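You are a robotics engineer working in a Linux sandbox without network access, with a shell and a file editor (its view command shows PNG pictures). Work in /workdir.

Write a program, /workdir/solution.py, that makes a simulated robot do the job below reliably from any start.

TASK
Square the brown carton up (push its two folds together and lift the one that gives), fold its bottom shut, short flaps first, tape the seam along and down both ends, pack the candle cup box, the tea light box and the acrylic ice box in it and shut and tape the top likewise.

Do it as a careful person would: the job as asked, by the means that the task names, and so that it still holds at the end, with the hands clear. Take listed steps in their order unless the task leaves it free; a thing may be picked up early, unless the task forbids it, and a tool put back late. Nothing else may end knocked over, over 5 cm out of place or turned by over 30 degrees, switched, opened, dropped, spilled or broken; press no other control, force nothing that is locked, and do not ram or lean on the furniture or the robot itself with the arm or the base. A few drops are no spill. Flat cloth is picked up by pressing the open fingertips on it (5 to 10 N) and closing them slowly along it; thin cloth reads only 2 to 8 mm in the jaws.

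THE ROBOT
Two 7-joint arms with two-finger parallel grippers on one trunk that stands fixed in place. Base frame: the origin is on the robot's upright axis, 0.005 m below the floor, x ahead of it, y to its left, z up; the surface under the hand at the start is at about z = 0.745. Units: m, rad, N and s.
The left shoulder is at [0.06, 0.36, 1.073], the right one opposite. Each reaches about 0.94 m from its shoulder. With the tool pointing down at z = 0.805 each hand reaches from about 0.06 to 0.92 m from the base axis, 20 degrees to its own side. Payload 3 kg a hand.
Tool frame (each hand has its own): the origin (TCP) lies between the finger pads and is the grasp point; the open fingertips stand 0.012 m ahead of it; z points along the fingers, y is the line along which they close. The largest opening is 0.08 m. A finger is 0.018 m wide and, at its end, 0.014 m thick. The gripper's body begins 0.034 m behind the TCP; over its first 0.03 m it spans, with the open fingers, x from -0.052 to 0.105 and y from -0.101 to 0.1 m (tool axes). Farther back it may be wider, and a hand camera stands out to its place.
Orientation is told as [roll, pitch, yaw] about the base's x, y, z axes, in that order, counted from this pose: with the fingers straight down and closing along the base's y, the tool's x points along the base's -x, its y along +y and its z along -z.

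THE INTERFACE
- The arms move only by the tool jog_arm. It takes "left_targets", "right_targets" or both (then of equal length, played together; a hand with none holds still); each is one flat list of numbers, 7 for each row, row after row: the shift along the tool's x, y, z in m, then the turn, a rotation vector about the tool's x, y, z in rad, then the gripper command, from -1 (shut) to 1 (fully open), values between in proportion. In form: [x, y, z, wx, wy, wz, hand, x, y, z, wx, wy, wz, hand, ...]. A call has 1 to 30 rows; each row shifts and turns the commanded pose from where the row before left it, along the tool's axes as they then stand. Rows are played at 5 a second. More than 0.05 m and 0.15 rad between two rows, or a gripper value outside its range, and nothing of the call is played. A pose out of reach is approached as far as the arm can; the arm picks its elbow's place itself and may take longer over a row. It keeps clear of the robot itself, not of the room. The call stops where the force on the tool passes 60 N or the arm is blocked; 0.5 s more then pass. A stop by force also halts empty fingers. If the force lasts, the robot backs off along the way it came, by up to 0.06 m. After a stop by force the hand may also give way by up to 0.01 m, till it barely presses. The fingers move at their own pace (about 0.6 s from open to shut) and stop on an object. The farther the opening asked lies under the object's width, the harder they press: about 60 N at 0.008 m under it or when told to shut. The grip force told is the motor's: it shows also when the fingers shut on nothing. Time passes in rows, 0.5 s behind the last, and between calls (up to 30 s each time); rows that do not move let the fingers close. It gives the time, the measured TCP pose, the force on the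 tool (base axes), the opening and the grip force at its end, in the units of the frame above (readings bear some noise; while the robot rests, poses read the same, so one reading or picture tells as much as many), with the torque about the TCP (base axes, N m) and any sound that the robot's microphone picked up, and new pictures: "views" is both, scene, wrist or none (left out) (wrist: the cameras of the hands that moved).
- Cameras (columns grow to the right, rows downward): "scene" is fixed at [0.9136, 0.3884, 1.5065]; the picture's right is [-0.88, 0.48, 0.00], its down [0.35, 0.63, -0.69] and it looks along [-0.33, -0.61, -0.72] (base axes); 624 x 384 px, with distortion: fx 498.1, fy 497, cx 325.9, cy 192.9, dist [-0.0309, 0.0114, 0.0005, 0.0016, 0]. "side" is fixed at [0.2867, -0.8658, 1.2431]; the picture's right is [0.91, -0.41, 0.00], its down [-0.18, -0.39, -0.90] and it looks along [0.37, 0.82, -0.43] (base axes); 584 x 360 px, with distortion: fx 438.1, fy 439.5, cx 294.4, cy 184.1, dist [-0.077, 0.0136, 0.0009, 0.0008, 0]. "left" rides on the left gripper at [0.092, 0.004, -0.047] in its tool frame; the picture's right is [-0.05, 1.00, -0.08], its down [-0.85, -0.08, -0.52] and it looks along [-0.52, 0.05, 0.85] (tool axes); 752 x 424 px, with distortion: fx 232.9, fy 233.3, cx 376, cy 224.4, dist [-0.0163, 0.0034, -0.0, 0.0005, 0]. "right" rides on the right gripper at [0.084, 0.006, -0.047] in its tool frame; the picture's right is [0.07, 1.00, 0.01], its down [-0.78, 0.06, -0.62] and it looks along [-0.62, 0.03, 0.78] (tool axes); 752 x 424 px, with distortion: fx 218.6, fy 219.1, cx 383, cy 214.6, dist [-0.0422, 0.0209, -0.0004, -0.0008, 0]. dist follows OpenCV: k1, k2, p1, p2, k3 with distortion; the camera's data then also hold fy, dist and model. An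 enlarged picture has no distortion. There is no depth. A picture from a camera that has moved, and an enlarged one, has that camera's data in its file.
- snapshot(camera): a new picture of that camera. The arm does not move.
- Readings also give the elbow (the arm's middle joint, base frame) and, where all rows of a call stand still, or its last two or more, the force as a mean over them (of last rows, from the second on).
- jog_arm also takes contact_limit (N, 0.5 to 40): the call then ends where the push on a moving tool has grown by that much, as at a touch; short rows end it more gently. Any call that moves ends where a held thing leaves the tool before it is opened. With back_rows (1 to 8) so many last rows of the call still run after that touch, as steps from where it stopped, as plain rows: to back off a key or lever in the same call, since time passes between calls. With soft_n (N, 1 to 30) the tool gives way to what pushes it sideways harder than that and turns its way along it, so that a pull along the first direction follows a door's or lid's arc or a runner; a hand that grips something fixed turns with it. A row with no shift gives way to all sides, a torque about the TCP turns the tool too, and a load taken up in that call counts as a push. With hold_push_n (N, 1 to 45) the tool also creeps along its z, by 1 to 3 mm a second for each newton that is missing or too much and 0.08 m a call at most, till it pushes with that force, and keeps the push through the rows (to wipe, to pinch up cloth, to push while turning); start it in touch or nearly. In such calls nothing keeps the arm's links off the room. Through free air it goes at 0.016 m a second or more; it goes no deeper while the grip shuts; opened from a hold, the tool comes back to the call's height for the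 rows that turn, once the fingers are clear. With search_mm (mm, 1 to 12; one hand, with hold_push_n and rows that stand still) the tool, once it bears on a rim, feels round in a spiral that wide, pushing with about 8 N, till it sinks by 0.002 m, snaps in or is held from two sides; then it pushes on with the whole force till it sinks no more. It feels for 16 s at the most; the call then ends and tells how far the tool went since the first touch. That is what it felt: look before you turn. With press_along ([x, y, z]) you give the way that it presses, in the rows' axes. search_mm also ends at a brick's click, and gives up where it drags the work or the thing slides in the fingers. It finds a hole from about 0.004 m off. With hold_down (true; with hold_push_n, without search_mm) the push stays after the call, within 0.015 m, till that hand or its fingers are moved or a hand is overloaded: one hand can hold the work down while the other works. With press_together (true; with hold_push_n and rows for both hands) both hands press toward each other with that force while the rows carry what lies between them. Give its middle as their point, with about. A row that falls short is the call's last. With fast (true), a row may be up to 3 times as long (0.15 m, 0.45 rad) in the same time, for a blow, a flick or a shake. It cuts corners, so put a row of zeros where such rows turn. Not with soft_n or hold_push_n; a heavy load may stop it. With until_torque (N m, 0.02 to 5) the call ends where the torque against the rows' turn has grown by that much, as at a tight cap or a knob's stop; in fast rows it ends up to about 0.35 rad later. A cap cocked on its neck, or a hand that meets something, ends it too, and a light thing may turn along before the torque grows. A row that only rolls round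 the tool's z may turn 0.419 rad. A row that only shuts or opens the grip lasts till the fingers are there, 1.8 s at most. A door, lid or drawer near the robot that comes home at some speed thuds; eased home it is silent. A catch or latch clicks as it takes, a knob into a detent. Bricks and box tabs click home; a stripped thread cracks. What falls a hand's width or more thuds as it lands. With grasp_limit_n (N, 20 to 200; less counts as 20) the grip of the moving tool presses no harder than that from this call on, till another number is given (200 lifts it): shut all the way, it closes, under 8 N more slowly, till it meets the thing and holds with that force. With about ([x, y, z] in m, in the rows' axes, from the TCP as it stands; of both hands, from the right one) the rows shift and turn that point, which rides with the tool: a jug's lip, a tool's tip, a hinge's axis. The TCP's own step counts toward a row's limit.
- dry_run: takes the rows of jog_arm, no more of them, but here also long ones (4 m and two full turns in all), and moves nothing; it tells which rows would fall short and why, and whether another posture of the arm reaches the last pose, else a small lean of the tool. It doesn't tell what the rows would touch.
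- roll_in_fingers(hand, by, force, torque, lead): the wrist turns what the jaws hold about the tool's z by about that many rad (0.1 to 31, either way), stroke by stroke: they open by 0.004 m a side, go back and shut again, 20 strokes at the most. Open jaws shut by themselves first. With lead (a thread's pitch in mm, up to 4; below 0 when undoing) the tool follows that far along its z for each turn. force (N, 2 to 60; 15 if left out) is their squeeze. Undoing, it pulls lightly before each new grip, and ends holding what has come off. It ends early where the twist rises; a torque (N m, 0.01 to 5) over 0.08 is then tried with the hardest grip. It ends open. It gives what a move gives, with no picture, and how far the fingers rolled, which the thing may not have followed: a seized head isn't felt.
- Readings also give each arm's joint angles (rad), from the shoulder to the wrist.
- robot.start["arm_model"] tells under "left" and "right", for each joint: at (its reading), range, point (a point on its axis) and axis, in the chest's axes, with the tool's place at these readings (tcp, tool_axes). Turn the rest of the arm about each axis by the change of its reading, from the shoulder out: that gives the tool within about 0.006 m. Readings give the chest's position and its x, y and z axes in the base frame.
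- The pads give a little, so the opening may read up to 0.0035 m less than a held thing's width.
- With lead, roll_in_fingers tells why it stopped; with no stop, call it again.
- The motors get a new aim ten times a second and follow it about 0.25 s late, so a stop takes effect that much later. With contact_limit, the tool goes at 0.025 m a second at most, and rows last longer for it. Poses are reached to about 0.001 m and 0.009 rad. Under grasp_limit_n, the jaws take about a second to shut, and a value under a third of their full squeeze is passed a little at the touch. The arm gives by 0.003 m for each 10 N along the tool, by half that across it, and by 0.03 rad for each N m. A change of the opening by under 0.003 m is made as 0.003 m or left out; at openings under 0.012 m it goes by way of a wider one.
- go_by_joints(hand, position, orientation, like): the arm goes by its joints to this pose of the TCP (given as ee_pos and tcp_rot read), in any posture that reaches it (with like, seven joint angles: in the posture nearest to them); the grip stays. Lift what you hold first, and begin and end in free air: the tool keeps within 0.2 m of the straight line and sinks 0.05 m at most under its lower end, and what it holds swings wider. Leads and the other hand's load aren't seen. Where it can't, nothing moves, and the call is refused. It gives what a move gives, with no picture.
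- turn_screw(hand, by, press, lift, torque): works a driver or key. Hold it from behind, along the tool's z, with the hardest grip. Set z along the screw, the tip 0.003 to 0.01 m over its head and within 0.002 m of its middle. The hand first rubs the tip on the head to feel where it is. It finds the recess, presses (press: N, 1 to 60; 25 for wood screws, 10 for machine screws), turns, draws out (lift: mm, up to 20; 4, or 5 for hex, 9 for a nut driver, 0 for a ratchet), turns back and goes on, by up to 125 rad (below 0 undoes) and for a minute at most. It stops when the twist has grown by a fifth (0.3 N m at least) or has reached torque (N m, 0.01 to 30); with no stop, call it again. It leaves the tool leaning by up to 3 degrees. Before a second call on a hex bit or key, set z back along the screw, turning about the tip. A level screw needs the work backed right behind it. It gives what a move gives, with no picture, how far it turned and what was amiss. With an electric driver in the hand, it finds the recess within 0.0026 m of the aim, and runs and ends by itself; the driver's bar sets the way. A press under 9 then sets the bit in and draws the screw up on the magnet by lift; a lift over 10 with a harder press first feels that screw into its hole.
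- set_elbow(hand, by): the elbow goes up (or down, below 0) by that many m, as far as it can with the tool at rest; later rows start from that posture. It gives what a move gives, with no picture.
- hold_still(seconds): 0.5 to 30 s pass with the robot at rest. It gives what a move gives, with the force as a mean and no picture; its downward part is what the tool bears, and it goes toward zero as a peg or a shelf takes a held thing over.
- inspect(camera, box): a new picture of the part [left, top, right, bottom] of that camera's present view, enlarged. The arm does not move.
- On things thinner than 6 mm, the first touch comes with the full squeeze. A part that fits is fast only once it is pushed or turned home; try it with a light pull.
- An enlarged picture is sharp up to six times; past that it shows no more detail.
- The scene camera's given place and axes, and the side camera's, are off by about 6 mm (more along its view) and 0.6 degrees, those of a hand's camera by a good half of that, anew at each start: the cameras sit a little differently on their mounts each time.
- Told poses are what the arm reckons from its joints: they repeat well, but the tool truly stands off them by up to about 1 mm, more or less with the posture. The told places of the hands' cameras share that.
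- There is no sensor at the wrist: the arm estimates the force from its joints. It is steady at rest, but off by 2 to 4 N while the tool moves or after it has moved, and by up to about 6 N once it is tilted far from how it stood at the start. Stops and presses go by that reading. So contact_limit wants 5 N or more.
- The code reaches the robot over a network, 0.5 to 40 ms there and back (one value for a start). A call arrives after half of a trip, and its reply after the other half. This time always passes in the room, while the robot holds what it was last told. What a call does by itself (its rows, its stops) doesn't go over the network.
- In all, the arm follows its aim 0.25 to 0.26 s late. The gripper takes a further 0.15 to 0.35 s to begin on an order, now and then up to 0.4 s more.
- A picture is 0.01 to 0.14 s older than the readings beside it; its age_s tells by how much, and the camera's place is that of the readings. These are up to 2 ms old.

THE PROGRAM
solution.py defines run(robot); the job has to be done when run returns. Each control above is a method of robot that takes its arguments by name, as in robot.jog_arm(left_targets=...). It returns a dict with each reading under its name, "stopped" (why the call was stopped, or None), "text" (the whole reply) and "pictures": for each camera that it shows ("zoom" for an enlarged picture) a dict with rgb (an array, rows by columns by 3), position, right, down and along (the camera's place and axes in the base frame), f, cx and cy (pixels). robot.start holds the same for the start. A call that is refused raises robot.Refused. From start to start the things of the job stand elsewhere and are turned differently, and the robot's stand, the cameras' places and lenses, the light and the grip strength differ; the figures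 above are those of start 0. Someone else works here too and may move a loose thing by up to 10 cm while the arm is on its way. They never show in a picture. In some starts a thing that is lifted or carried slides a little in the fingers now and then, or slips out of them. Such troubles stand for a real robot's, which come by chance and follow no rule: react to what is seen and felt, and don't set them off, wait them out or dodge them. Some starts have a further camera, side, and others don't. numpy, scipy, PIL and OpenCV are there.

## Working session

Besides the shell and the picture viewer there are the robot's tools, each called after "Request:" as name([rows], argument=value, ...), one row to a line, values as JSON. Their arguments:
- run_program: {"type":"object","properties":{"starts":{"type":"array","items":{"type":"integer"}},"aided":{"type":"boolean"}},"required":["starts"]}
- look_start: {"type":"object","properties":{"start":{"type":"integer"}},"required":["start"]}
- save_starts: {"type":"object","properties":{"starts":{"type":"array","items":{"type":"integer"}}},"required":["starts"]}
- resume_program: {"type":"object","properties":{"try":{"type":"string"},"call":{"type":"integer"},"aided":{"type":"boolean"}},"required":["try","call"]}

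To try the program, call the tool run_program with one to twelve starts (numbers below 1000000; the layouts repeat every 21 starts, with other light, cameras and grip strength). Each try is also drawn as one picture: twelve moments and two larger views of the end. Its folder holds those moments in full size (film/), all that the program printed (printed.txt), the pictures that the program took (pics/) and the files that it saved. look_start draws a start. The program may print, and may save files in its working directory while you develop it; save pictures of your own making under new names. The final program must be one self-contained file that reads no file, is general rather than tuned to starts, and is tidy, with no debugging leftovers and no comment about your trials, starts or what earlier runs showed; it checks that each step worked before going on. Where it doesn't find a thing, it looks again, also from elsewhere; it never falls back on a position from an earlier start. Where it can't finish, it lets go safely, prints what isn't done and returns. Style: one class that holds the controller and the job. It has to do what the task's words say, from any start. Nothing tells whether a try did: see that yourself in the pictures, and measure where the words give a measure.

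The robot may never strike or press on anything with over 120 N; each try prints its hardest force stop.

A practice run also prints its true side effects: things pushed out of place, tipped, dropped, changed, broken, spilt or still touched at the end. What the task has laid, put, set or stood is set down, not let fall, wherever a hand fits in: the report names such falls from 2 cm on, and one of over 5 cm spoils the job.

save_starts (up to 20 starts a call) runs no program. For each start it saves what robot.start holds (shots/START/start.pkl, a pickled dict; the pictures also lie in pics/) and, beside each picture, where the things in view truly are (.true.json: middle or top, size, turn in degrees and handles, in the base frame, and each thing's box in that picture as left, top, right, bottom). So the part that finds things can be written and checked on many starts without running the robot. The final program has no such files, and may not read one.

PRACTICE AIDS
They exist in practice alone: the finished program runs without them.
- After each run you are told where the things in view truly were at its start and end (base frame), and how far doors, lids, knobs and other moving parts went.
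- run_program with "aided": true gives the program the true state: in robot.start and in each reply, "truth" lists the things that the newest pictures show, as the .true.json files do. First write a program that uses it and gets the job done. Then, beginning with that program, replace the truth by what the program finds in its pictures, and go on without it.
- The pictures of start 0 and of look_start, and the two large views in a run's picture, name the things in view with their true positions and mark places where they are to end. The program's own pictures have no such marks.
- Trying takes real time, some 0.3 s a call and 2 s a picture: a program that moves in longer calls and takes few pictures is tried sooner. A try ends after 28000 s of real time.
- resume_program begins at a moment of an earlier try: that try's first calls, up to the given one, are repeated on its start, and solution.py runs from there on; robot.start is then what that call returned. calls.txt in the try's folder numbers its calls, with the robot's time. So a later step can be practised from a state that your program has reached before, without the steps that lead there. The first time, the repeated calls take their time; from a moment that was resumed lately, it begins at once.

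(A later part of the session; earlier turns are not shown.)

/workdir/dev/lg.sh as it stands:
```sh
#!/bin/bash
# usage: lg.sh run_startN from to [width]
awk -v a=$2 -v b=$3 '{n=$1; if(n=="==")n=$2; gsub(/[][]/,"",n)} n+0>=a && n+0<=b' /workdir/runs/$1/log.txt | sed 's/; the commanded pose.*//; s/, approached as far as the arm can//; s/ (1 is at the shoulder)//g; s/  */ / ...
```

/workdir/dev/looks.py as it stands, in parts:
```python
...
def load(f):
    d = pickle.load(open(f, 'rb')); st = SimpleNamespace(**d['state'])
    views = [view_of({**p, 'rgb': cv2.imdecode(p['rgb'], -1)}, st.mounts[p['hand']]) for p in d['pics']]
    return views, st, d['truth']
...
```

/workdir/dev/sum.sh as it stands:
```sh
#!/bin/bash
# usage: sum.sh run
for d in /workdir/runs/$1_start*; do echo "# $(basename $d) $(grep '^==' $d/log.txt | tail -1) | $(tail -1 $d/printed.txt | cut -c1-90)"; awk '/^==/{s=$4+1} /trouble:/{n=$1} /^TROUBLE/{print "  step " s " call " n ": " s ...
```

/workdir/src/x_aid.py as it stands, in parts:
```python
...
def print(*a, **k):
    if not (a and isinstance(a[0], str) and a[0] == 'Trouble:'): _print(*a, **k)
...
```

```bash
cd /workdir && dev/sum.sh 110 2>/dev/null | cut -c1-220 | head -70
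```

```text
# 110_start100 == 359 step 20 find_carton t=920 | Stopped (stopped in row 10 (right hand): the held thing left the tool; the commanded pose 
  step 21 call 370: follow < set_jaws < close_on < take < set_in < pack stopped in row 4 (right hand): the held thing left the tool; the commanded pose is now the measured one
  step 21 call 384: approach < take < set_in < pack the acrylic ice box has been moved
  step 21 call 401: follow < move < shift < take < set_in < pack stopped in row 4 (right hand): the held thing left the tool; the commanded pose is now the measured one
  step 21 call 429: follow < move < shift < take < set_in < pack stopped in row 1 (right hand): the held thing left the tool; the commanded pose is now the measured one
# 110_start101 == 503 step 30 home t=1262 | The carton is packed, shut and taped.
# 110_start102 == 439 step 27 fold_last_flap t=1110 | Stopped (the tape gun is not to be seen). Not done: taping the top, and all that follows i
  step 28 call 455: check_load < look_at_load < straighten_gun < tape the tape gun is not in the fingers
  step 28 call 469: find < clear_away < tape the tape gun is not to be seen
  step 28 call 483: find < clear_away < tape the tape gun is not to be seen
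  step 28 call 498: find < clear_away < tape the tape gun is not to be seen
  step 28 call 512: find < clear_away < tape the tape gun is not to be seen
# 110_start50 == 567 step 30 home t=1413 | The carton is packed, shut and taped.
# 110_start76 == 258 step 11 make_room_to_tape t=697 | 
  step 8 call 157: follow < trap_short_flaps stopped in row 6 (left hand): the held thing left the tool; the commanded pose is now the measured one
  step 8 call 193: follow < travel < look_from < find < find_carton < trap_short_flaps stopped in row 3 (left hand): the held thing left the tool; the commanded pose is now the measured one
  step 12 call 334: feel < tape_near_end < tape the roller does not meet the carton
  step 12 call 370: follow < move < bring_carton < restore_carton stopped in row 2 (right hand): the force on the tool passed its limit at 64 N (the readings are from after the stop); the commanded pose is now the measu
# 110_start78 == 584 step 30 home t=1411 | The carton is packed, shut and taped.
# 110_start84 == 282 step 16 splay t=724 | Stopped (the candle cup box cannot be got at). Not done: packing the candle cup box, and a
  step 17 call 302: approach < take < set_in < pack the candle cup box has been moved
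  step 17 call 312: slide < bring < clear_away < set_in < pack the candle cup box cannot be got at
  step 17 call 322: slide < bring < clear_away < set_in < pack the candle cup box cannot be got at
  step 17 call 332: slide < bring < clear_away < set_in < pack the candle cup box cannot be got at
  step 17 call 342: slide < bring < clear_away < set_in < pack the candle cup box cannot be got at
# 110_start85 == 505 step 30 home t=1260 | The carton is packed, shut and taped.
# 110_start89 == 454 step 27 fold_last_flap t=1134 | Stopped (the roller does not meet the carton). Not done: taping the top, and all that foll
  step 28 call 525: tape the tape does not hold the flaps
  step 28 call 572: feel < tape_seam < tape the roller does not meet the carton
  step 28 call 657: tape the tape does not hold the flaps
  step 28 call 695: feel < tape_seam < tape the roller does not meet the carton
  step 28 call 744: feel < tape_seam < tape the roller does not meet the carton
# 110_start90 == 646 step 30 home t=1569 | The carton is packed, shut and taped.
  step 2 call 41: follow < set_jaws < close_on < take < bring < clear_away < make_room < make_room_to_open stopped in row 4 (right hand): the held thing left the tool; the commanded pose is now the
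  step 8 call 199: trap_short_flaps the long flap does not stay over the short ones
  step 10 call 261: fold_last_flap a long flap stands up again
# 110_start95 == 517 step 30 home t=1278 | The carton is packed, shut and taped.
  step 2 call 38: approach < take < bring < clear_away < make_room < make_room_to_open the tea light box has been moved
# 110_start98 == 529 step 30 home t=1329 | The carton is packed, shut and taped.
  step 2 call 57: approach < take < bring < clear_away < make_room < make_room_to_open the acrylic ice box has been moved
```

```bash
cd /workdir && dev/lg.sh 110_start102 430 480 260; ls runs/110_start102 | head -80 | tr '\n' ' '; cat dev/ov.py; cat dev/looks.py
```

```text
431 pushed: L[-1.1 1.5 4.4] R[-0.4 -3.2 12. ] | th 88.1 bb=90 bt=87 ft=90 lt=90 rt=90 mid [0.466 0.081 0.787] yaw -169.5
439 found: carton off [-1. 0. 1.] yaw 0.5 ang 92.1 support 0.60
439 carton: off [-1. -0. 1.] yaw 0.6 ang 91.9 folds [85. 45. 85. 47.] || th 88.1 bt=43 ft=46 lt=88 rt=88 mid [0.465 0.08 0.788] yaw -169.6
== 439 step 27 fold_last_flap t=1110
442 found: tape gun off [-1. -0. 0.] yaw -0.5 support 0.85
445 approach: tape gun off [-1. -0. 0.] yaw -0.5 | there off [-1. 0. 0.] yaw -0.4 | gain 0.00 support 0.60
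 [449] ['heard: thud', 'stopped in row 6 (right hand): the held thing left the tool
455 trouble: L[ 1.3 0.7 -3. ] R[-0.6 1.6 2.5] | th 88.1 fb=90 bt=43 ft=46 lt=88 rt=88 mid [0.465 0.081 0.788] yaw -169.5
460 found: carton off [-1. -0. 1.] yaw 0.6 ang 91.9 support 0.60
460 carton: off [-1. -0. 1.] yaw 0.6 ang 91.9 folds [85. 45. 85. 47.] || th 88.1 bt=43 ft=46 lt=88 rt=88 mid [0.465 0.08 0.788] yaw -169.6
463 found: tape gun off [378. 613. 2.] yaw 60.8 support 0.40
465 found: tape gun off [516. 782. 2.] yaw 15.8 support 0.36
467 found: tape gun off [406. 614. 2.] yaw 68.0 support 0.35
469 trouble: L[ 1.2 -0.7 0.4] R[-0.2 -0.2 0.2] | th 88.1 bt=43 ft=46 lt=88 rt=88 mid [0.465 0.081 0.788] yaw -169.4
474 found: carton off [-1. -0. 1.] yaw 0.6 ang 91.9 support 0.60
474 carton: off [-1. -0. 1.] yaw 0.6 ang 91.9 folds [85. 45. 85. 47.] || th 88.1 bt=43 ft=46 lt=88 rt=88 mid [0.465 0.08 0.788] yaw -169.6
477 found: tape gun off [380. 612. 2.] yaw 60.8 support 0.38
479 found: tape gun off [516. 771. 2.] yaw 2.6 support 0.39
calls.txt film film.png log.txt look_100.pkl look_102.pkl look_113.pkl look_115.pkl look_131.pkl look_133.pkl look_14.pkl look_143.pkl look_145.pkl look_163.pkl look_166.pkl look_17.pkl look_175.pkl look_177.pkl look_189.pkl look_192.pkl look_195.pkl look_202.pkl look_204.pkl look_23.pkl look_245.pkl look_254.pkl look_256.pkl look_273.pkl look_275.pkl look_284.pkl look_287.pkl look_296.pkl look_298.pkl look_307.pkl look_310.pkl look_315.pkl look_32.pkl look_321.pkl look_323.pkl look_332.pkl look_335.pkl look_338.pkl look_344.pkl look_346.pkl look_355.pkl look_358.pkl look_36.pkl look_361.pkl look_367.pkl look_369.pkl look_378.pkl look_380.pkl look_391.pkl look_393.pkl look_411.pkl look_414.pkl look_424.pkl look_426.pkl look_43.pkl look_439.pkl look_442.pkl look_445.pkl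 look_453.pkl look_460.pkl look_463.pkl look_465.pkl look_467.pkl look_474.pkl look_477.pkl look_479.pkl look_481.pkl look_489.pkl look_492.pkl look_494.pkl look_496.pkl look_503.pkl look_506.pkl look_508.pkl look_510.pkl look_53.pkl """ov.py run_start:call[:item] ... draws the looks, cropped round the item, with the believed outline."""
exec(open('/workdir/dev/looks.py').read())
def tile(v, items, size=(380, 280), draw=True):
    im = np.ascontiguousarray(v.picture['rgb'][..., :3]); px = project(v, shape(items[0])[1].reshape(-1, 3))
    c = (px.min(0) + px.max(0)) / 2; r = max(np.ptp(px, axis=0) / size) * 1.5; k = 1 / r
    M = np.array([[k, 0, size[0] / 2 - k * c[0]], [0, k, size[1] / 2 - k * c[1]]])
    out = cv2.warpAffine(im, M, size, flags=cv2.INTER_CUBIC)
    for it, col in zip(items, [(0, 255, 0), (255, 0, 0), (0, 0, 255)]):
        if not draw: break
        b, l = shape(it); P = along_lines(l, *sampling(l, 0.008)); P = P[in_sight(P, v.picture['position'], b)]
        for p in project(v, P) @ M[:, :2].T + M[:, 2]: cv2.circle(out, tuple(int(x) for x in p), 1, col, -1)
    return out
def save(tiles, cols=4):
    tiles += [0 * tiles[0]] * (-len(tiles) % cols)
    cv2.imwrite('/workdir/tmp/a.png', np.vstack([np.hstack(tiles[i:i + cols]) for i in range(0, len(tiles), cols)])[..., ::-1])
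if __name__ == '__main__' and sys.argv[0].endswith('ov.py'):
    T = []
    for a in sys.argv[1:]:
        r, n, *w = a.split(':'); views, st, truth = load('/workdir/runs/%s/look_%s.pkl' % (r, n))
        T += [tile(v, [getattr(st, (w + ['carton'])[0])]) for v in views]
    save(T, min(4, len(T)))
import glob, pickle, sys, re
src = ''.join(open(f).read() for f in sorted(glob.glob('/workdir/src/[a-x]_*.py')))
exec(compile(src, 'all', 'exec'))
def load(f):
    d = pickle.load(open(f, 'rb')); st = SimpleNamespace(**d['state'])
    views = [view_of({**p, 'rgb': cv2.imdecode(p['rgb'], -1)}, st.mounts[p['hand']]) for p in d['pics']]
    return views, st, d['truth']
def tagged(pattern, tag):
    for log in sorted(glob.glob('/workdir/runs/%s/log.txt' % pattern)):
        for l in open(log):
            m = re.match(r'(\d+) %s' % tag, l)
            if m:
                f = log.replace('log.txt', 'look_%s.pkl' % m.group(1))
                if os.path.exists(f): yield f, l
def true_folds(c, truth):
    out = np.full(4, np.nan)
    for k, v in truth.items():
        if 'flap' in k and v['centre'][2] > c.middle[2]:
            w = k.split()[2]; wall = truth.get('brown carton' if w == 'front' else 'brown carton %s wall' % w) or v
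            d = np.array(wall['centre']) - c.middle
            a, b = np.linalg.solve(np.array([heading(c.yaw), heading(c.yaw + c.angle)])[:, :2].T, d[:2])
            out[(1 if b > 0 else 3) if w in ('front', 'back') else (0 if a > 0 else 2)] = v['now']
    return out
```

```bash
cd /workdir && sed -n '443,456p' runs/110_start102/calls.txt | cut -c1-300; ls runs/110_start102/pics | tail -60 | tr '\n' ' '; ls runs/110_start102/film; python3 - <<'E'
import pickle
d=pickle.load(open('/workdir/runs/110_start102/look_463.pkl','rb'))
print(d['truth'].get('red tape gun'), d['state']['gun'].middle, d['state']['gun'].yaw, d['state']['gun_home'].middle)
E
```

```text
443 1121.0 s jog_arm
444 1124.1 s jog_arm
445 1125.2 s jog_arm
446 1128.2 s jog_arm
447 1131.1 s jog_arm
448 1132.4 s jog_arm
449 1134.0 s jog_arm
450 1135.6 s go_by_joints
451 1140.7 s jog_arm
452 1144.0 s jog_arm
453 1145.2 s jog_arm
454 1145.2 s snapshot
455 1145.2 s snapshot
456 1147.0 s jog_arm
497_scene.json 497_scene.png 498_side.json 498_side.png 503_left.json 503_left.png 503_right.json 503_right.png 506_left.json 506_left.png 508_left.json 508_left.png 510_left.json 510_left.png 511_scene.json 511_scene.png 512_side.json 512_side.png 517_left.json 517_left.png 517_right.json 517_right.png 520_left.json 520_left.png 522_left.json 522_left.png 524_left.json 524_left.png 525_scene.json 525_scene.png 526_side.json 526_side.png 532_left.json 532_left.png 532_right.json 532_right.png 535_left.json 535_left.png 537_left.json 537_left.png 539_left.json 539_left.png 540_scene.json 540_scene.png 541_side.json 541_side.png 546_left.json 546_left.png 546_right.json 546_right.png 549_left.json 549_left.png 551_left.json 551_left.png 553_left.json 553_left.png 554_scene.json 554_scene.png 555_side.json 555_side.png 00_0s.png
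01_74s.png
02_129s.png
03_202s.png
04_283s.png
05_462s.png
06_656s.png
07_770s.png
08_887s.png
09_1056s.png
10_1177s.png
11_1273s.png
{'name': 'red tape gun', 'centre': [0.414, -0.547, 0.762], 'size': [0.307, 0.125, 0.058], 'yaw': 95.0, 'tilt': 176, 'foot_top_z': [0.722, 0.803], 'handles': [[0.404, -0.642, 0.756]]} [0.6653 0.1192 0.7642] 27.511408479026716 [ 0.43579926 -0.49125345  0.7642    ]
```

View /workdir/runs/110_start102/film.png

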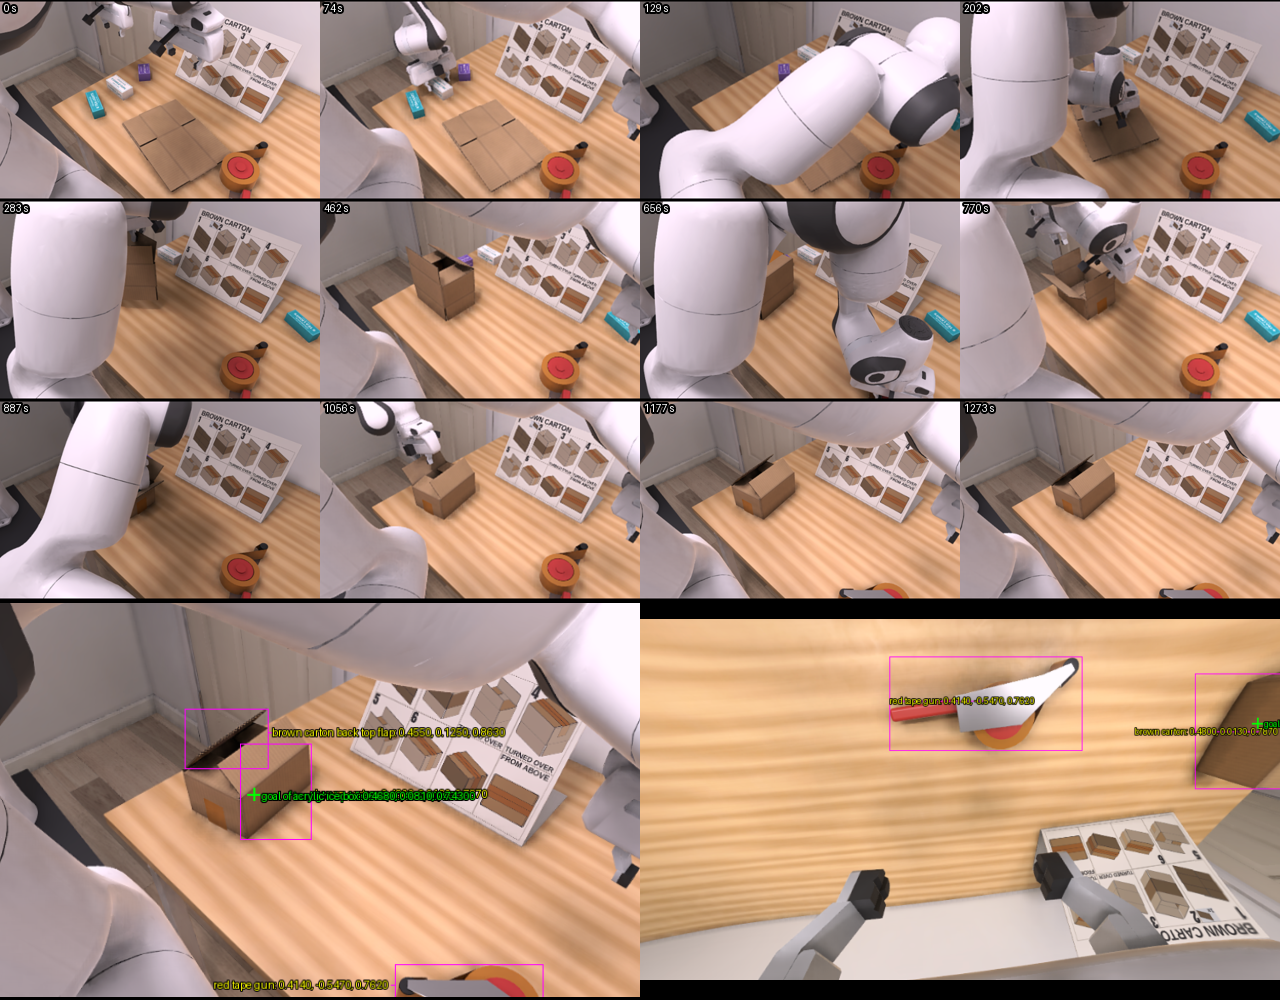

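```bash
cd /workdir && ls -d runs/*_start* | awk -F/ '{print $2}' | awk -F_ '{c[$1]++} END{for(k in c) if(c[k]>3) printf "%s:%d ", k,c[k]}' | tr ' ' '\n' | sort | tr '\n' ' '; echo; grep -H "thud" runs/09*/log.txt runs/1*/log.txt 2>/dev/null | cut -c1-200 | head -60
```

```text
051:11 052:10 061:6 064:6 065:4 068:6 070:5 074:9 075:9 076:6 077:6 078:6 082:8 084:12 088:8 099:4 101:12 106:4 109:5 110:12 
runs/101_start67/log.txt:  [36] ['heard: thud', 'stopped in row 4 (left hand): the held thing left the tool; the commanded pose is now the measured one']
runs/101_start72/log.txt:  [36] ['heard: thud', 'stopped in row 7 (right hand): the held thing left the tool; the commanded pose is now the measured one']
runs/101_start72/log.txt:  [334] ['heard: thud', 'stopped in row 4 (right hand): the held thing left the tool; the commanded pose is now the measured one']
runs/101_start72/log.txt:  [396] ['heard: thud', 'stopped in row 13 (left hand): the held thing left the tool; the commanded pose is now the measured one']
runs/110_start102/log.txt:  [449] ['heard: thud', 'stopped in row 6 (right hand): the held thing left the tool; the commanded pose is now the measured one']
```

```bash
cd /workdir && grep -H "left the tool" runs/10*/log.txt runs/11*/log.txt 2>/dev/null | grep -v TROUBLE | cut -c1-170 | head -60; grep -h "tape gun is not in" runs/09*/log.txt runs/1*/log.txt | cut -c1-200
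```

```text
runs/101_start65/log.txt:  [20] ['stopped in row 4 (left hand): the held thing left the tool; the commanded pose is now the measured one']
runs/101_start65/log.txt:  [35] ['stopped in row 4 (left hand): the held thing left the tool; the commanded pose is now the measured one']
runs/101_start67/log.txt:  [36] ['heard: thud', 'stopped in row 4 (left hand): the held thing left the tool; the commanded pose is now the measured one']
runs/101_start67/log.txt:  [51] ['stopped in row 4 (left hand): the held thing left the tool; the commanded pose is now the measured one']
runs/101_start67/log.txt:  [428] ['stopped in row 6 (left hand): the held thing left the tool; the commanded pose is now the measured one']
runs/101_start72/log.txt:  [36] ['heard: thud', 'stopped in row 7 (right hand): the held thing left the tool; the commanded pose is now the measured one']
runs/101_start72/log.txt:  [334] ['heard: thud', 'stopped in row 4 (right hand): the held thing left the tool; the commanded pose is now the measured one']
runs/101_start72/log.txt:  [396] ['heard: thud', 'stopped in row 13 (left hand): the held thing left the tool; the commanded pose is now the measured one']
runs/101_start76/log.txt:  [21] ['heard: crack', 'stopped in row 1 (right hand): the held thing left the tool; the commanded pose is now the measured one']
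runs/101_start76/log.txt:  [37] ['stopped in row 4 (right hand): the held thing left the tool; the commanded pose is now the measured one']
runs/101_start78/log.txt:  [318] ['heard: crack', 'stopped in row 6 (left hand): the held thing left the tool; the commanded pose is now the measured one']
runs/109_start65/log.txt:  [62] ['stopped in row 4 (right hand): the held thing left the tool; the commanded pose is now the measured one']
runs/109_start65/log.txt:T stopped in row 4 (right hand): the held thing left the tool; the commanded pose is now the measured one
runs/110_start100/log.txt:  [368] ['stopped in row 4 (right hand): the held thing left the tool; the commanded pose is now the measured one']
runs/110_start100/log.txt:  [399] ['stopped in row 4 (right hand): the held thing left the tool; the commanded pose is now the measured one']
runs/110_start100/log.txt:  [427] ['stopped in row 1 (right hand): the held thing left the tool; the commanded pose is now the measured one']
runs/110_start100/log.txt:  [434] ['stopped in row 10 (right hand): the held thing left the tool; the commanded pose is now the measured one']
runs/110_start102/log.txt:  [449] ['heard: thud', 'stopped in row 6 (right hand): the held thing left the tool; the commanded pose is now the measured one']
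runs/110_start76/log.txt:  [155] ['stopped in row 6 (left hand): the held thing left the tool; the commanded pose is now the measured one']
runs/110_start76/log.txt:  [191] ['stopped in row 3 (left hand): the held thing left the tool; the commanded pose is now the measured one']
runs/110_start85/log.txt:  [64] ['stopped in row 6 (right hand): the held thing left the tool; the commanded pose is now the measured one']
runs/110_start90/log.txt:  [39] ['stopped in row 4 (right hand): the held thing left the tool; the commanded pose is now the measured one']
runs/110_start90/log.txt:  [194] ['stopped in row 3 (left hand): the held thing left the tool; the commanded pose is now the measured one']
TROUBLE require:76 < check_load:1301 < look_at_load:1306 < straighten_gun:1719 < tape:1772 the tape gun is not in the fingers
```

```bash
cd /workdir && ls runs/084_start*/ | head -20; grep -H "thud" runs/0[5-8]*/printed.txt runs/0[5-8]*/log.txt 2>/dev/null | cut -c1-200 | head -40; echo; grep -H "tape gun is not in" runs/0[5-8]*/printed.txt runs/0[5-8]*/log.txt 2>/dev/null | cut -c1-200
```

```text
runs/084_start21/:
calls.txt
film
film.png
log.txt
look_100.pkl
look_113.pkl
look_115.pkl
look_130.pkl
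look_132.pkl
look_14.pkl
look_141.pkl
look_143.pkl
look_157.pkl
look_16.pkl
look_160.pkl
look_169.pkl
look_171.pkl
look_182.pkl
look_185.pkl
runs/061_start1/log.txt:  [42] ['heard: thud', 'stopped in row 17 (right hand): the held thing left the tool; the commanded pose is now the measured one']
runs/065_start1/log.txt:  [61] ['heard: thud', 'stopped in row 23 (left hand): the held thing left the tool; the commanded pose is now the measured one']
runs/070_start1/log.txt:  [61] ['heard: thud', 'stopped in row 8 (left hand): the held thing left the tool; the commanded pose is now the measured one']
runs/074_start18/log.txt:  [455] ['heard: thud', 'stopped in row 9 (right hand): the held thing left the tool; the commanded pose is now the measured one']
runs/082_start32/log.txt:  [54] ['heard: thud', 'stopped in row 12 (left hand): the held thing left the tool; the commanded pose is now the measured one']
runs/082_start41/log.txt:  [380] ['heard: thud', 'stopped in row 4 (right hand): the held thing left the tool; the commanded pose is now the measured one']
runs/082_start7/log.txt:  [38] ['heard: thud', 'stopped in row 11 (right hand): the held thing left the tool; the commanded pose is now the measured one']
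runs/084_start22/log.txt:  [38] ['heard: thud', 'stopped in row 4 (right hand): the held thing left the tool; the commanded pose is now the measured one']
```

```bash
cd /workdir && dev/lg.sh 110_start100 360 440 200; dev/lg.sh 110_start85 55 75 200
```

```text
362 found: acrylic ice box off [-1. 0. -0.] yaw -1.3 support 0.82
365 approach: acrylic ice box off [-1. 0. -0.] yaw -1.3 | there off [-1. 1. -0.] yaw 0.3 | gain -0.01 support 0.71 twist right 2.01
 [368] ['stopped in row 4 (right hand): the held thing left the tool
370 trouble: L[1.9 0.4 2.1] R[-0.4 0.7 1.1] | th 89.9 bb=90 fb=90 rb=90 bt=-51 ft=-51 lt=-51 rt=-51 mid [0.606 0.02 0.789] yaw -79.6
376 found: carton off [-1. -1. 1.] yaw -0.3 ang 90.3 support 0.58
376 carton: off [-1. -1. 1.] yaw -0.3 ang 90.3 folds [-51. -51. -51. -48.] || th 89.9 bb=90 fb=90 bt=-51 ft=-51 lt=-51 rt=-51 mid [0.605 0.02 0.79 ] yaw -79.6
379 found: acrylic ice box off [-2. -1. -0.] yaw -2.5 support 0.82
382 approach: acrylic ice box off [-76. -39. -0.] yaw -5.5 | there off [-80. -37. -0.] yaw -6.6 | gain 0.68 support 0.06
384 trouble: L[ 0.6 0.5 -0.3] R[0.4 0.3 1.5] | th 89.9 bb=90 fb=90 rb=90 bt=-51 ft=-51 lt=-51 rt=-51 mid [0.606 0.02 0.789] yaw -79.6
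389 found: carton off [-1. -1. 1.] yaw -0.3 ang 90.3 support 0.57
389 carton: off [-1. -1. 1.] yaw -0.3 ang 90.3 folds [-49. -51. -52. -48.] || th 89.9 bb=90 fb=90 bt=-51 ft=-51 lt=-51 rt=-51 mid [0.605 0.02 0.79 ] yaw -79.6
392 found: acrylic ice box off [-2. 0. -0.] yaw -2.2 support 0.79
395 approach: acrylic ice box off [-2. 0. -0.] yaw -2.2 | there off [-0. 1. -0.] yaw 0.1 | gain -0.02 support 0.73
398 closed: [-1.5 1. 5.8]
 [399] ['stopped in row 4 (right hand): the held thing left the tool
401 trouble: L[1.3 2.1 0.1] R[ 0.7 -0.5 0.5] | th 89.9 bb=90 fb=90 rb=90 bt=-51 ft=-51 lt=-51 rt=-51 mid [0.606 0.02 0.789] yaw -79.6
407 load: acrylic ice box off [-1. 1. -2.] yaw -0.4 pitch -0.6 shift [-0.4 -0. 1.5] support 0.68 gap 0.0495 6 N
411 lowered: [ 0.0002 0.0001 -0.0015] L[0.5 2.3 0.5] R[ 1.9 -0.1 1. ] | th 89.9 bb=90 fb=90 rb=90 bt=-51 ft=-51 lt=-51 rt=-51 mid [0.606 0.02 0.789] yaw -79.6
417 found: carton off [-1. -1. 1.] yaw -0.3 ang 90.4 support 0.57
417 carton: off [-1. -1. 1.] yaw -0.3 ang 90.4 folds [-49. -51. -52. -48.] || th 89.9 bb=90 fb=90 bt=-51 ft=-51 lt=-51 rt=-51 mid [0.605 0.02 0.79 ] yaw -79.6
420 found: acrylic ice box off [-1. 0. -0.] yaw -1.9 support 0.86
423 approach: acrylic ice box off [-1. 0. -0.] yaw -1.9 | there off [-1. 1. -0.] yaw -0.5 | gain 0.00 support 0.69
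426 closed: [-1.5 1. 4.9]
 [427] ['stopped in row 1 (right hand): the held thing left the tool
429 trouble: L[1.7 0.8 0.1] R[ 1.2 0.1 -1.4] | th 89.9 bb=90 fb=90 rb=90 bt=-51 ft=-51 lt=-51 rt=-51 mid [0.606 0.02 0.789] yaw -79.6
 [434] ['stopped in row 10 (right hand): the held thing left the tool
56 approach: acrylic ice box off [ 1. -0. -1.] yaw -0.2 | there off [ 2. -3. -1.] yaw -0.5 | gain 0.00 support 0.57 twist right 2.24
59 closed: [-1.2 1.1 3.7]
62 load: acrylic ice box off [3. 1. 3.] yaw -0.2 pitch -0.3 shift [-2.8 -0. -2.2] support 0.84 gap 0.0499 4 N
 [64] ['stopped in row 6 (right hand): the held thing left the tool
66 lowered: [0.0008 0.0001 0.0004] L[-0.3 0.8 0. ] R[-1.3 0.8 0. ] | th 2.0 mid [ 0.613 -0.252 0.754] yaw -59.6
== 69 step 2 make_room_to_open t=190
73 found: carton off [ 2. -0. -1.] yaw -0.0 ang 2.0 support 0.43
75 approach: carton off [ 2. -0. -1.] yaw -0.1 ang 2.0 | there off [-4. -1. -1.] yaw 0.1 ang 2.0 | gain -0.00 support 0.37
```

```bash
cd /workdir && dev/lg.sh 110_start76 140 340 210 | grep -v "roll:" | head -70
```

```text
140 found: carton off [-1. 1. -0.] yaw -0.1 ang 90.2 support 0.54
140 carton: off [-1. 1. -0.] yaw -0.1 ang 90.2 folds [ 68. -19. 69. 2.] || th 90.5 bb=-7 lb=69 rb=68 mid [ 0.608 -0.016 0.86 ] yaw -91.1
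== 140 step 7 fold_short_flaps t=410
142 approach: carton off [-1. 1. -0.] yaw -0.1 ang 90.2 | there off [ 1. 0. -0.] yaw -0.2 ang 90.7 | gain 0.00 support 0.50
152 handed over: L[ 3.7 1.7 -4.3] R[-0.3 -0.2 0.7] | th 88.5 bb=29 lb=81 rb=86 mid [0.575 0.042 0.862] yaw -89.9
 [155] ['stopped in row 6 (left hand): the held thing left the tool
157 trouble: L[ 1.7 3.1 -3.3] R[-0.1 -0.4 -0.1] | th 88.5 bb=34 lb=82 rb=87 mid [0.561 0.055 0.861] yaw -102.5
163 found: carton off [-1. 1. -0.] yaw 0.1 ang 88.7 support 0.44 twist left 0.75
163 carton: off [-0. 1. -0.] yaw 0.0 ang 89.1 folds [85. 27. 82. 1.] || th 89.3 bb=27 lb=82 rb=84 mid [0.528 0.047 0.86 ] yaw -107.4
166 approach: carton off [-0. 1. -0.] yaw 0.0 ang 89.1 | there off [-1. -1. -0.] yaw 0.0 ang 90.0 | gain 0.00 support 0.46 twist left 0.85
176 found: carton off [-1. 0. -0.] yaw -0.1 ang 89.4 support 0.54 twist left 0.65
176 carton: off [-1. 0. -0.] yaw -0.1 ang 89.4 folds [85. 26. 82. 2.] || th 89.2 bb=27 lb=82 rb=84 mid [ 0.609 -0.017 0.86 ] yaw -89.8
178 approach: carton off [-1. 1. -0.] yaw -0.0 ang 89.4 | there off [ 0. 0. -0.] yaw -0.1 ang 89.2 | gain 0.00 support 0.53
187 handed over: L[ 3. 2.7 -4.9] R[-0.2 -0.1 0.7] | th 89.1 bb=30 lb=82 rb=85 mid [0.575 0.039 0.86 ] yaw -88.7
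 [191] ['stopped in row 3 (left hand): the held thing left the tool
193 trouble: L[ 2.5 2.4 -4.3] R[ 0.3 -0.6 0.7] | th 89.6 bb=27 lb=83 rb=84 mid [0.605 0.067 0.86 ] yaw -64.6
199 found: carton off [-0. 1. -0.] yaw -0.3 ang 89.8 support 0.49 twist left 0.64
199 carton: off [-0. 0. -0.] yaw -0.1 ang 89.7 folds [85. 27. 85. 1.] || th 89.6 bb=27 lb=83 rb=84 mid [0.605 0.067 0.86 ] yaw -64.5
202 approach: carton off [-0. 0. -0.] yaw -0.1 ang 89.7 | there off [ 1. 0. -0.] yaw 0.2 ang 89.6 | gain 0.00 support 0.45 twist left 0.84
212 found: carton off [-1. 1. -0.] yaw -0.2 ang 89.8 support 0.54 twist left 0.74
212 carton: off [-1. 1. -0.] yaw -0.2 ang 89.8 folds [85. 25. 85. 2.] || th 89.6 bb=27 lb=83 rb=84 mid [ 0.608 -0.017 0.86 ] yaw -89.7
214 approach: carton off [-1. 1. -0.] yaw -0.2 ang 89.8 | there off [ 0. 0. -0.] yaw -0.1 ang 89.6 | gain 0.00 support 0.51
223 handed over: L[ 2.1 2.4 -4.2] R[ 0.1 -0.1 2.4] | th 89.4 bb=31 lb=83 rb=85 mid [ 0.578 -0.015 0.86 ] yaw -89.4
228 found: carton off [-159. -165. -0.] yaw -12.2 ang 88.0 support 0.31 twist left 0.81
231 found: carton off [-0. 1. -0.] yaw -0.1 ang 89.5 support 0.50 twist left 0.69
231 carton: off [-0. 1. -0.] yaw -0.1 ang 89.5 folds [85. 31. 85. -0.] || th 89.4 bb=31 lb=83 rb=85 mid [ 0.55 -0.014 0.86 ] yaw -89.9
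== 231 step 8 trap_short_flaps t=627
234 approach: carton off [-0. 1. -0.] yaw -0.1 ang 89.5 | there off [-0. -1. -0.] yaw 0.7 ang 89.9 | gain 0.00 support 0.47 twist left 1.01
245 found: carton off [-1. 1. 0.] yaw -0.1 ang 89.7 support 0.51
245 carton: off [-1. 1. 0.] yaw -0.1 ang 89.7 folds [85. 30. 85. 0.] || th 89.4 bb=30 lb=83 rb=85 mid [ 0.608 -0.017 0.859] yaw -179.8
== 245 step 9 swivel t=663
247 approach: carton off [-1. 1. 0.] yaw -0.1 ang 89.7 | there off [0. 1. 0.] yaw 0.1 ang 89.0 | gain 0.00 support 0.44
252 pushed: L[ 2.5 -0.3 2.6] R[ 0.8 -0.2 0.9] | th 89.5 bb=31 fb=80 lb=89 rb=89 mid [0.608 0.048 0.859] yaw -180.0
258 found: carton off [-1. 1. -0.] yaw 0.3 ang 89.3 support 0.50
258 carton: off [-1. 1. -0.] yaw 0.3 ang 89.3 folds [85. 31. 85. 44.] || th 89.4 bb=31 fb=44 lb=86 rb=86 mid [0.608 0.053 0.86 ] yaw 179.8
== 258 step 10 fold_last_flap t=697
== 258 step 11 make_room_to_tape t=697
261 found: tape gun off [ 1. 0. -0.] yaw -0.3 support 0.85
264 approach: tape gun off [ 1. 0. -0.] yaw -0.3 | there off [ 1. 2. -0.] yaw -0.2 | gain 0.00 support 0.61
269 load: tape gun off [-0. -1. -5.] yaw 0.2 pitch -2.7 shift [ 0.4 -0. 4.6] support 0.52 gap 0.0220 36 N
273 lowered: [ 0.001 -0.0002 -0.0002] L[-0.9 -1.8 0.1] R[-0.2 -0.4 -0.4] | 
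278 approach: carton off [-1. 1. -0.] yaw 0.3 ang 89.3 | there off [-0. 1. -0.] yaw 0.3 ang 89.2 | gain 0.00 support 0.57
284 clasped: 19.2979 L[ 2.9 13.8 -4.8] R[-0.3 -7.3 -2.4] | th 89.3 bb=31 fb=43 rb=85 mid [0.609 0.055 0.873] yaw -179.8
288 found: carton off [-1. 1. 0.] yaw -0.0 ang 89.4 support 0.50 twist right 0.70
288 carton: off [-1. 1. 0.] yaw -0.0 ang 89.4 folds [85. 30. 85. 44.] || th 89.2 bb=31 fb=43 lb=87 rb=85 mid [ 0.608 -0.016 0.859] yaw 179.9
292 approach: tape gun off [-0. 0. -0.] yaw -0.3 | there off [-0. -1. -0.] yaw -0.1 | gain 0.00 support 0.66
299 load: tape gun off [-49. -18. 36.] yaw -0.4 pitch -0.2 shift [-3.4 0. -0.8] support 0.72 gap 0.0220 36 N
301 approach: carton off [-1. 1. -0.] yaw -0.0 ang 89.4 | there off [-0. 0. -0.] yaw -0.1 ang 89.6 | gain 0.00 support 0.54 twist left 1.02
305 holding: L[ 1.7 0.4 10.8] R[-0.4 1.2 -5.4] | th 89.6 bb=90 fb=50 lb=90 rb=90 mid [ 0.607 -0.046 0.86 ] yaw -176.9
325 holding: L[-0.2 0. -1.3] R[-0.8 1.6 -3. ] | th 90.6 bb=82 fb=39 lb=89 rb=89 mid [ 0.476 -0.08 0.86 ] yaw -130.5
334 trouble: L[ 1.1 -0.1 -1. ] R[-1.8 2.1 1.7] | th 91.0 bb=79 fb=30 lb=93 rb=89 mid [ 0.49 -0.099 0.86 ] yaw -112.7
```

```bash
cd /workdir && dev/lg.sh 110_start90 178 290 210 | grep -v "roll:" | head -50
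```

```text
180 approach: carton off [-1. 0. 0.] yaw 0.1 ang 90.5 | there off [0. 1. 0.] yaw -0.0 ang 90.1 | gain 0.00 support 0.52 twist left 0.97
190 handed over: L[ 0.1 -1. -0.1] R[ 1. -0.5 0.3] | th 87.5 bb=34 lb=81 rb=88 mid [0.523 0.037 0.853] yaw -77.1
 [194] ['stopped in row 3 (left hand): the held thing left the tool
197 found: carton off [-1. -0. 0.] yaw 0.0 ang 88.6 support 0.44
197 carton: off [-1. -0. 0.] yaw 0.0 ang 88.9 folds [85. 23. 85. 1.] || th 88.5 bb=23 lb=79 rb=85 mid [0.52 0.075 0.851] yaw -82.5
199 trouble: L[0.4 0.1 0.7] R[-0.5 -1.3 0.6] | th 88.5 bb=23 lb=79 rb=85 mid [0.52 0.075 0.851] yaw -82.5
204 found: carton off [-1. -0. 0.] yaw 0.1 ang 89.4 support 0.52
204 carton: off [-1. -0. 0.] yaw 0.1 ang 89.1 folds [85. 23. 85. 2.] || th 88.5 bb=23 lb=79 rb=85 mid [0.52 0.075 0.851] yaw -82.5
207 approach: carton off [-1. -0. 0.] yaw 0.1 ang 89.1 | there off [ 0. -0. 0.] yaw -0.0 ang 88.8 | gain 0.02 support 0.52
216 found: carton off [-1. 0. 0.] yaw -0.0 ang 89.1 support 0.50
216 carton: off [-1. 0. 0.] yaw -0.0 ang 89.1 folds [85. 22. 85. 1.] || th 88.5 bb=23 lb=79 rb=85 mid [ 0.562 -0.015 0.851] yaw -79.5
218 approach: carton off [-1. 0. 0.] yaw -0.0 ang 89.1 | there off [0. 0. 0.] yaw 0.0 ang 88.7 | gain 0.00 support 0.46 twist left 0.79
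227 handed over: L[-0.5 -1.1 0.3] R[1.1 0.5 0.4] | th 88.4 bb=30 lb=81 rb=86 mid [ 0.531 -0.019 0.851] yaw -79.5
234 found: carton off [-1. 1. 1.] yaw 0.1 ang 88.3 support 0.44
234 carton: off [-1. 1. 1.] yaw -0.1 ang 88.4 folds [85. 30. 85. -0.] || th 88.4 bb=30 lb=81 rb=86 mid [ 0.505 -0.023 0.851] yaw -79.5
== 234 step 8 trap_short_flaps t=644
237 approach: carton off [-1. 1. 0.] yaw -0.1 ang 88.4 | there off [ 0. -0. 0.] yaw 0.2 ang 88.4 | gain 0.00 support 0.53
246 found: carton off [-1. 0. 0.] yaw 0.3 ang 88.4 support 0.46
246 carton: off [-1. 0. 0.] yaw 0.4 ang 88.5 folds [85. 30. 85. -0.] || th 88.4 bb=30 lb=81 rb=86 mid [ 0.558 -0.018 0.851] yaw -179.9
== 246 step 9 swivel t=673
248 approach: carton off [-1. 0. 1.] yaw 0.4 ang 88.5 | there off [-0. 1. 1.] yaw 0.3 ang 88.0 | gain 0.00 support 0.40
253 pushed: L[ 1.1 -1.7 4.6] R[-1.1 0.4 0.4] | th 89.7 bb=28 fb=80 lb=89 rb=89 mid [0.558 0.046 0.851] yaw -179.3
259 found: carton off [-1. -0. 0.] yaw 0.1 ang 90.2 support 0.50
259 carton: off [-1. -0. 0.] yaw 0.1 ang 90.1 folds [85. 27. 85. 46.] || th 89.7 bb=28 fb=45 lb=86 rb=86 mid [0.557 0.051 0.851] yaw -179.7
261 trouble: L[-0.8 -0.1 -0.1] R[0.1 0.8 0. ] | th 89.7 bb=28 fb=45 lb=86 rb=86 mid [0.557 0.051 0.851] yaw -179.7
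266 found: carton off [-0. 1. 0.] yaw 0.1 ang 89.7 support 0.51
266 carton: off [-0. 1. 0.] yaw 0.1 ang 89.8 folds [85. 27. 85. 45.] || th 89.7 bb=28 fb=45 lb=86 rb=86 mid [0.557 0.051 0.851] yaw -179.7
268 approach: carton off [-0. 1. 0.] yaw 0.1 ang 89.8 | there off [-0. 1. 0.] yaw 0.3 ang 89.3 | gain 0.00 support 0.58
274 clasped: 20.8008 L[ 0.6 9.3 -2.1] R[ 2.5 -10.1 -1.6] | th 89.8 bb=28 fb=44 lb=86 rb=86 mid [0.559 0.052 0.866] yaw -179.5
278 found: carton off [-0. 1. 0.] yaw 0.1 ang 90.0 support 0.50
278 carton: off [-0. 1. 0.] yaw 0.1 ang 90.0 folds [85. 27. 85. 44.] || th 89.8 bb=28 fb=43 lb=86 rb=86 mid [ 0.561 -0.017 0.851] yaw -179.9
280 approach: carton off [-0. 1. 0.] yaw 0.1 ang 90.0 | there off [-1. 0. 0.] yaw 0.5 ang 89.6 | gain -0.00 support 0.47
285 pushed: L[ 0.2 0.7 11.4] R[0.6 0.3 6.6] | th 89.9 bb=90 fb=90 lb=90 mid [ 0.562 -0.039 0.851] yaw -179.9
```

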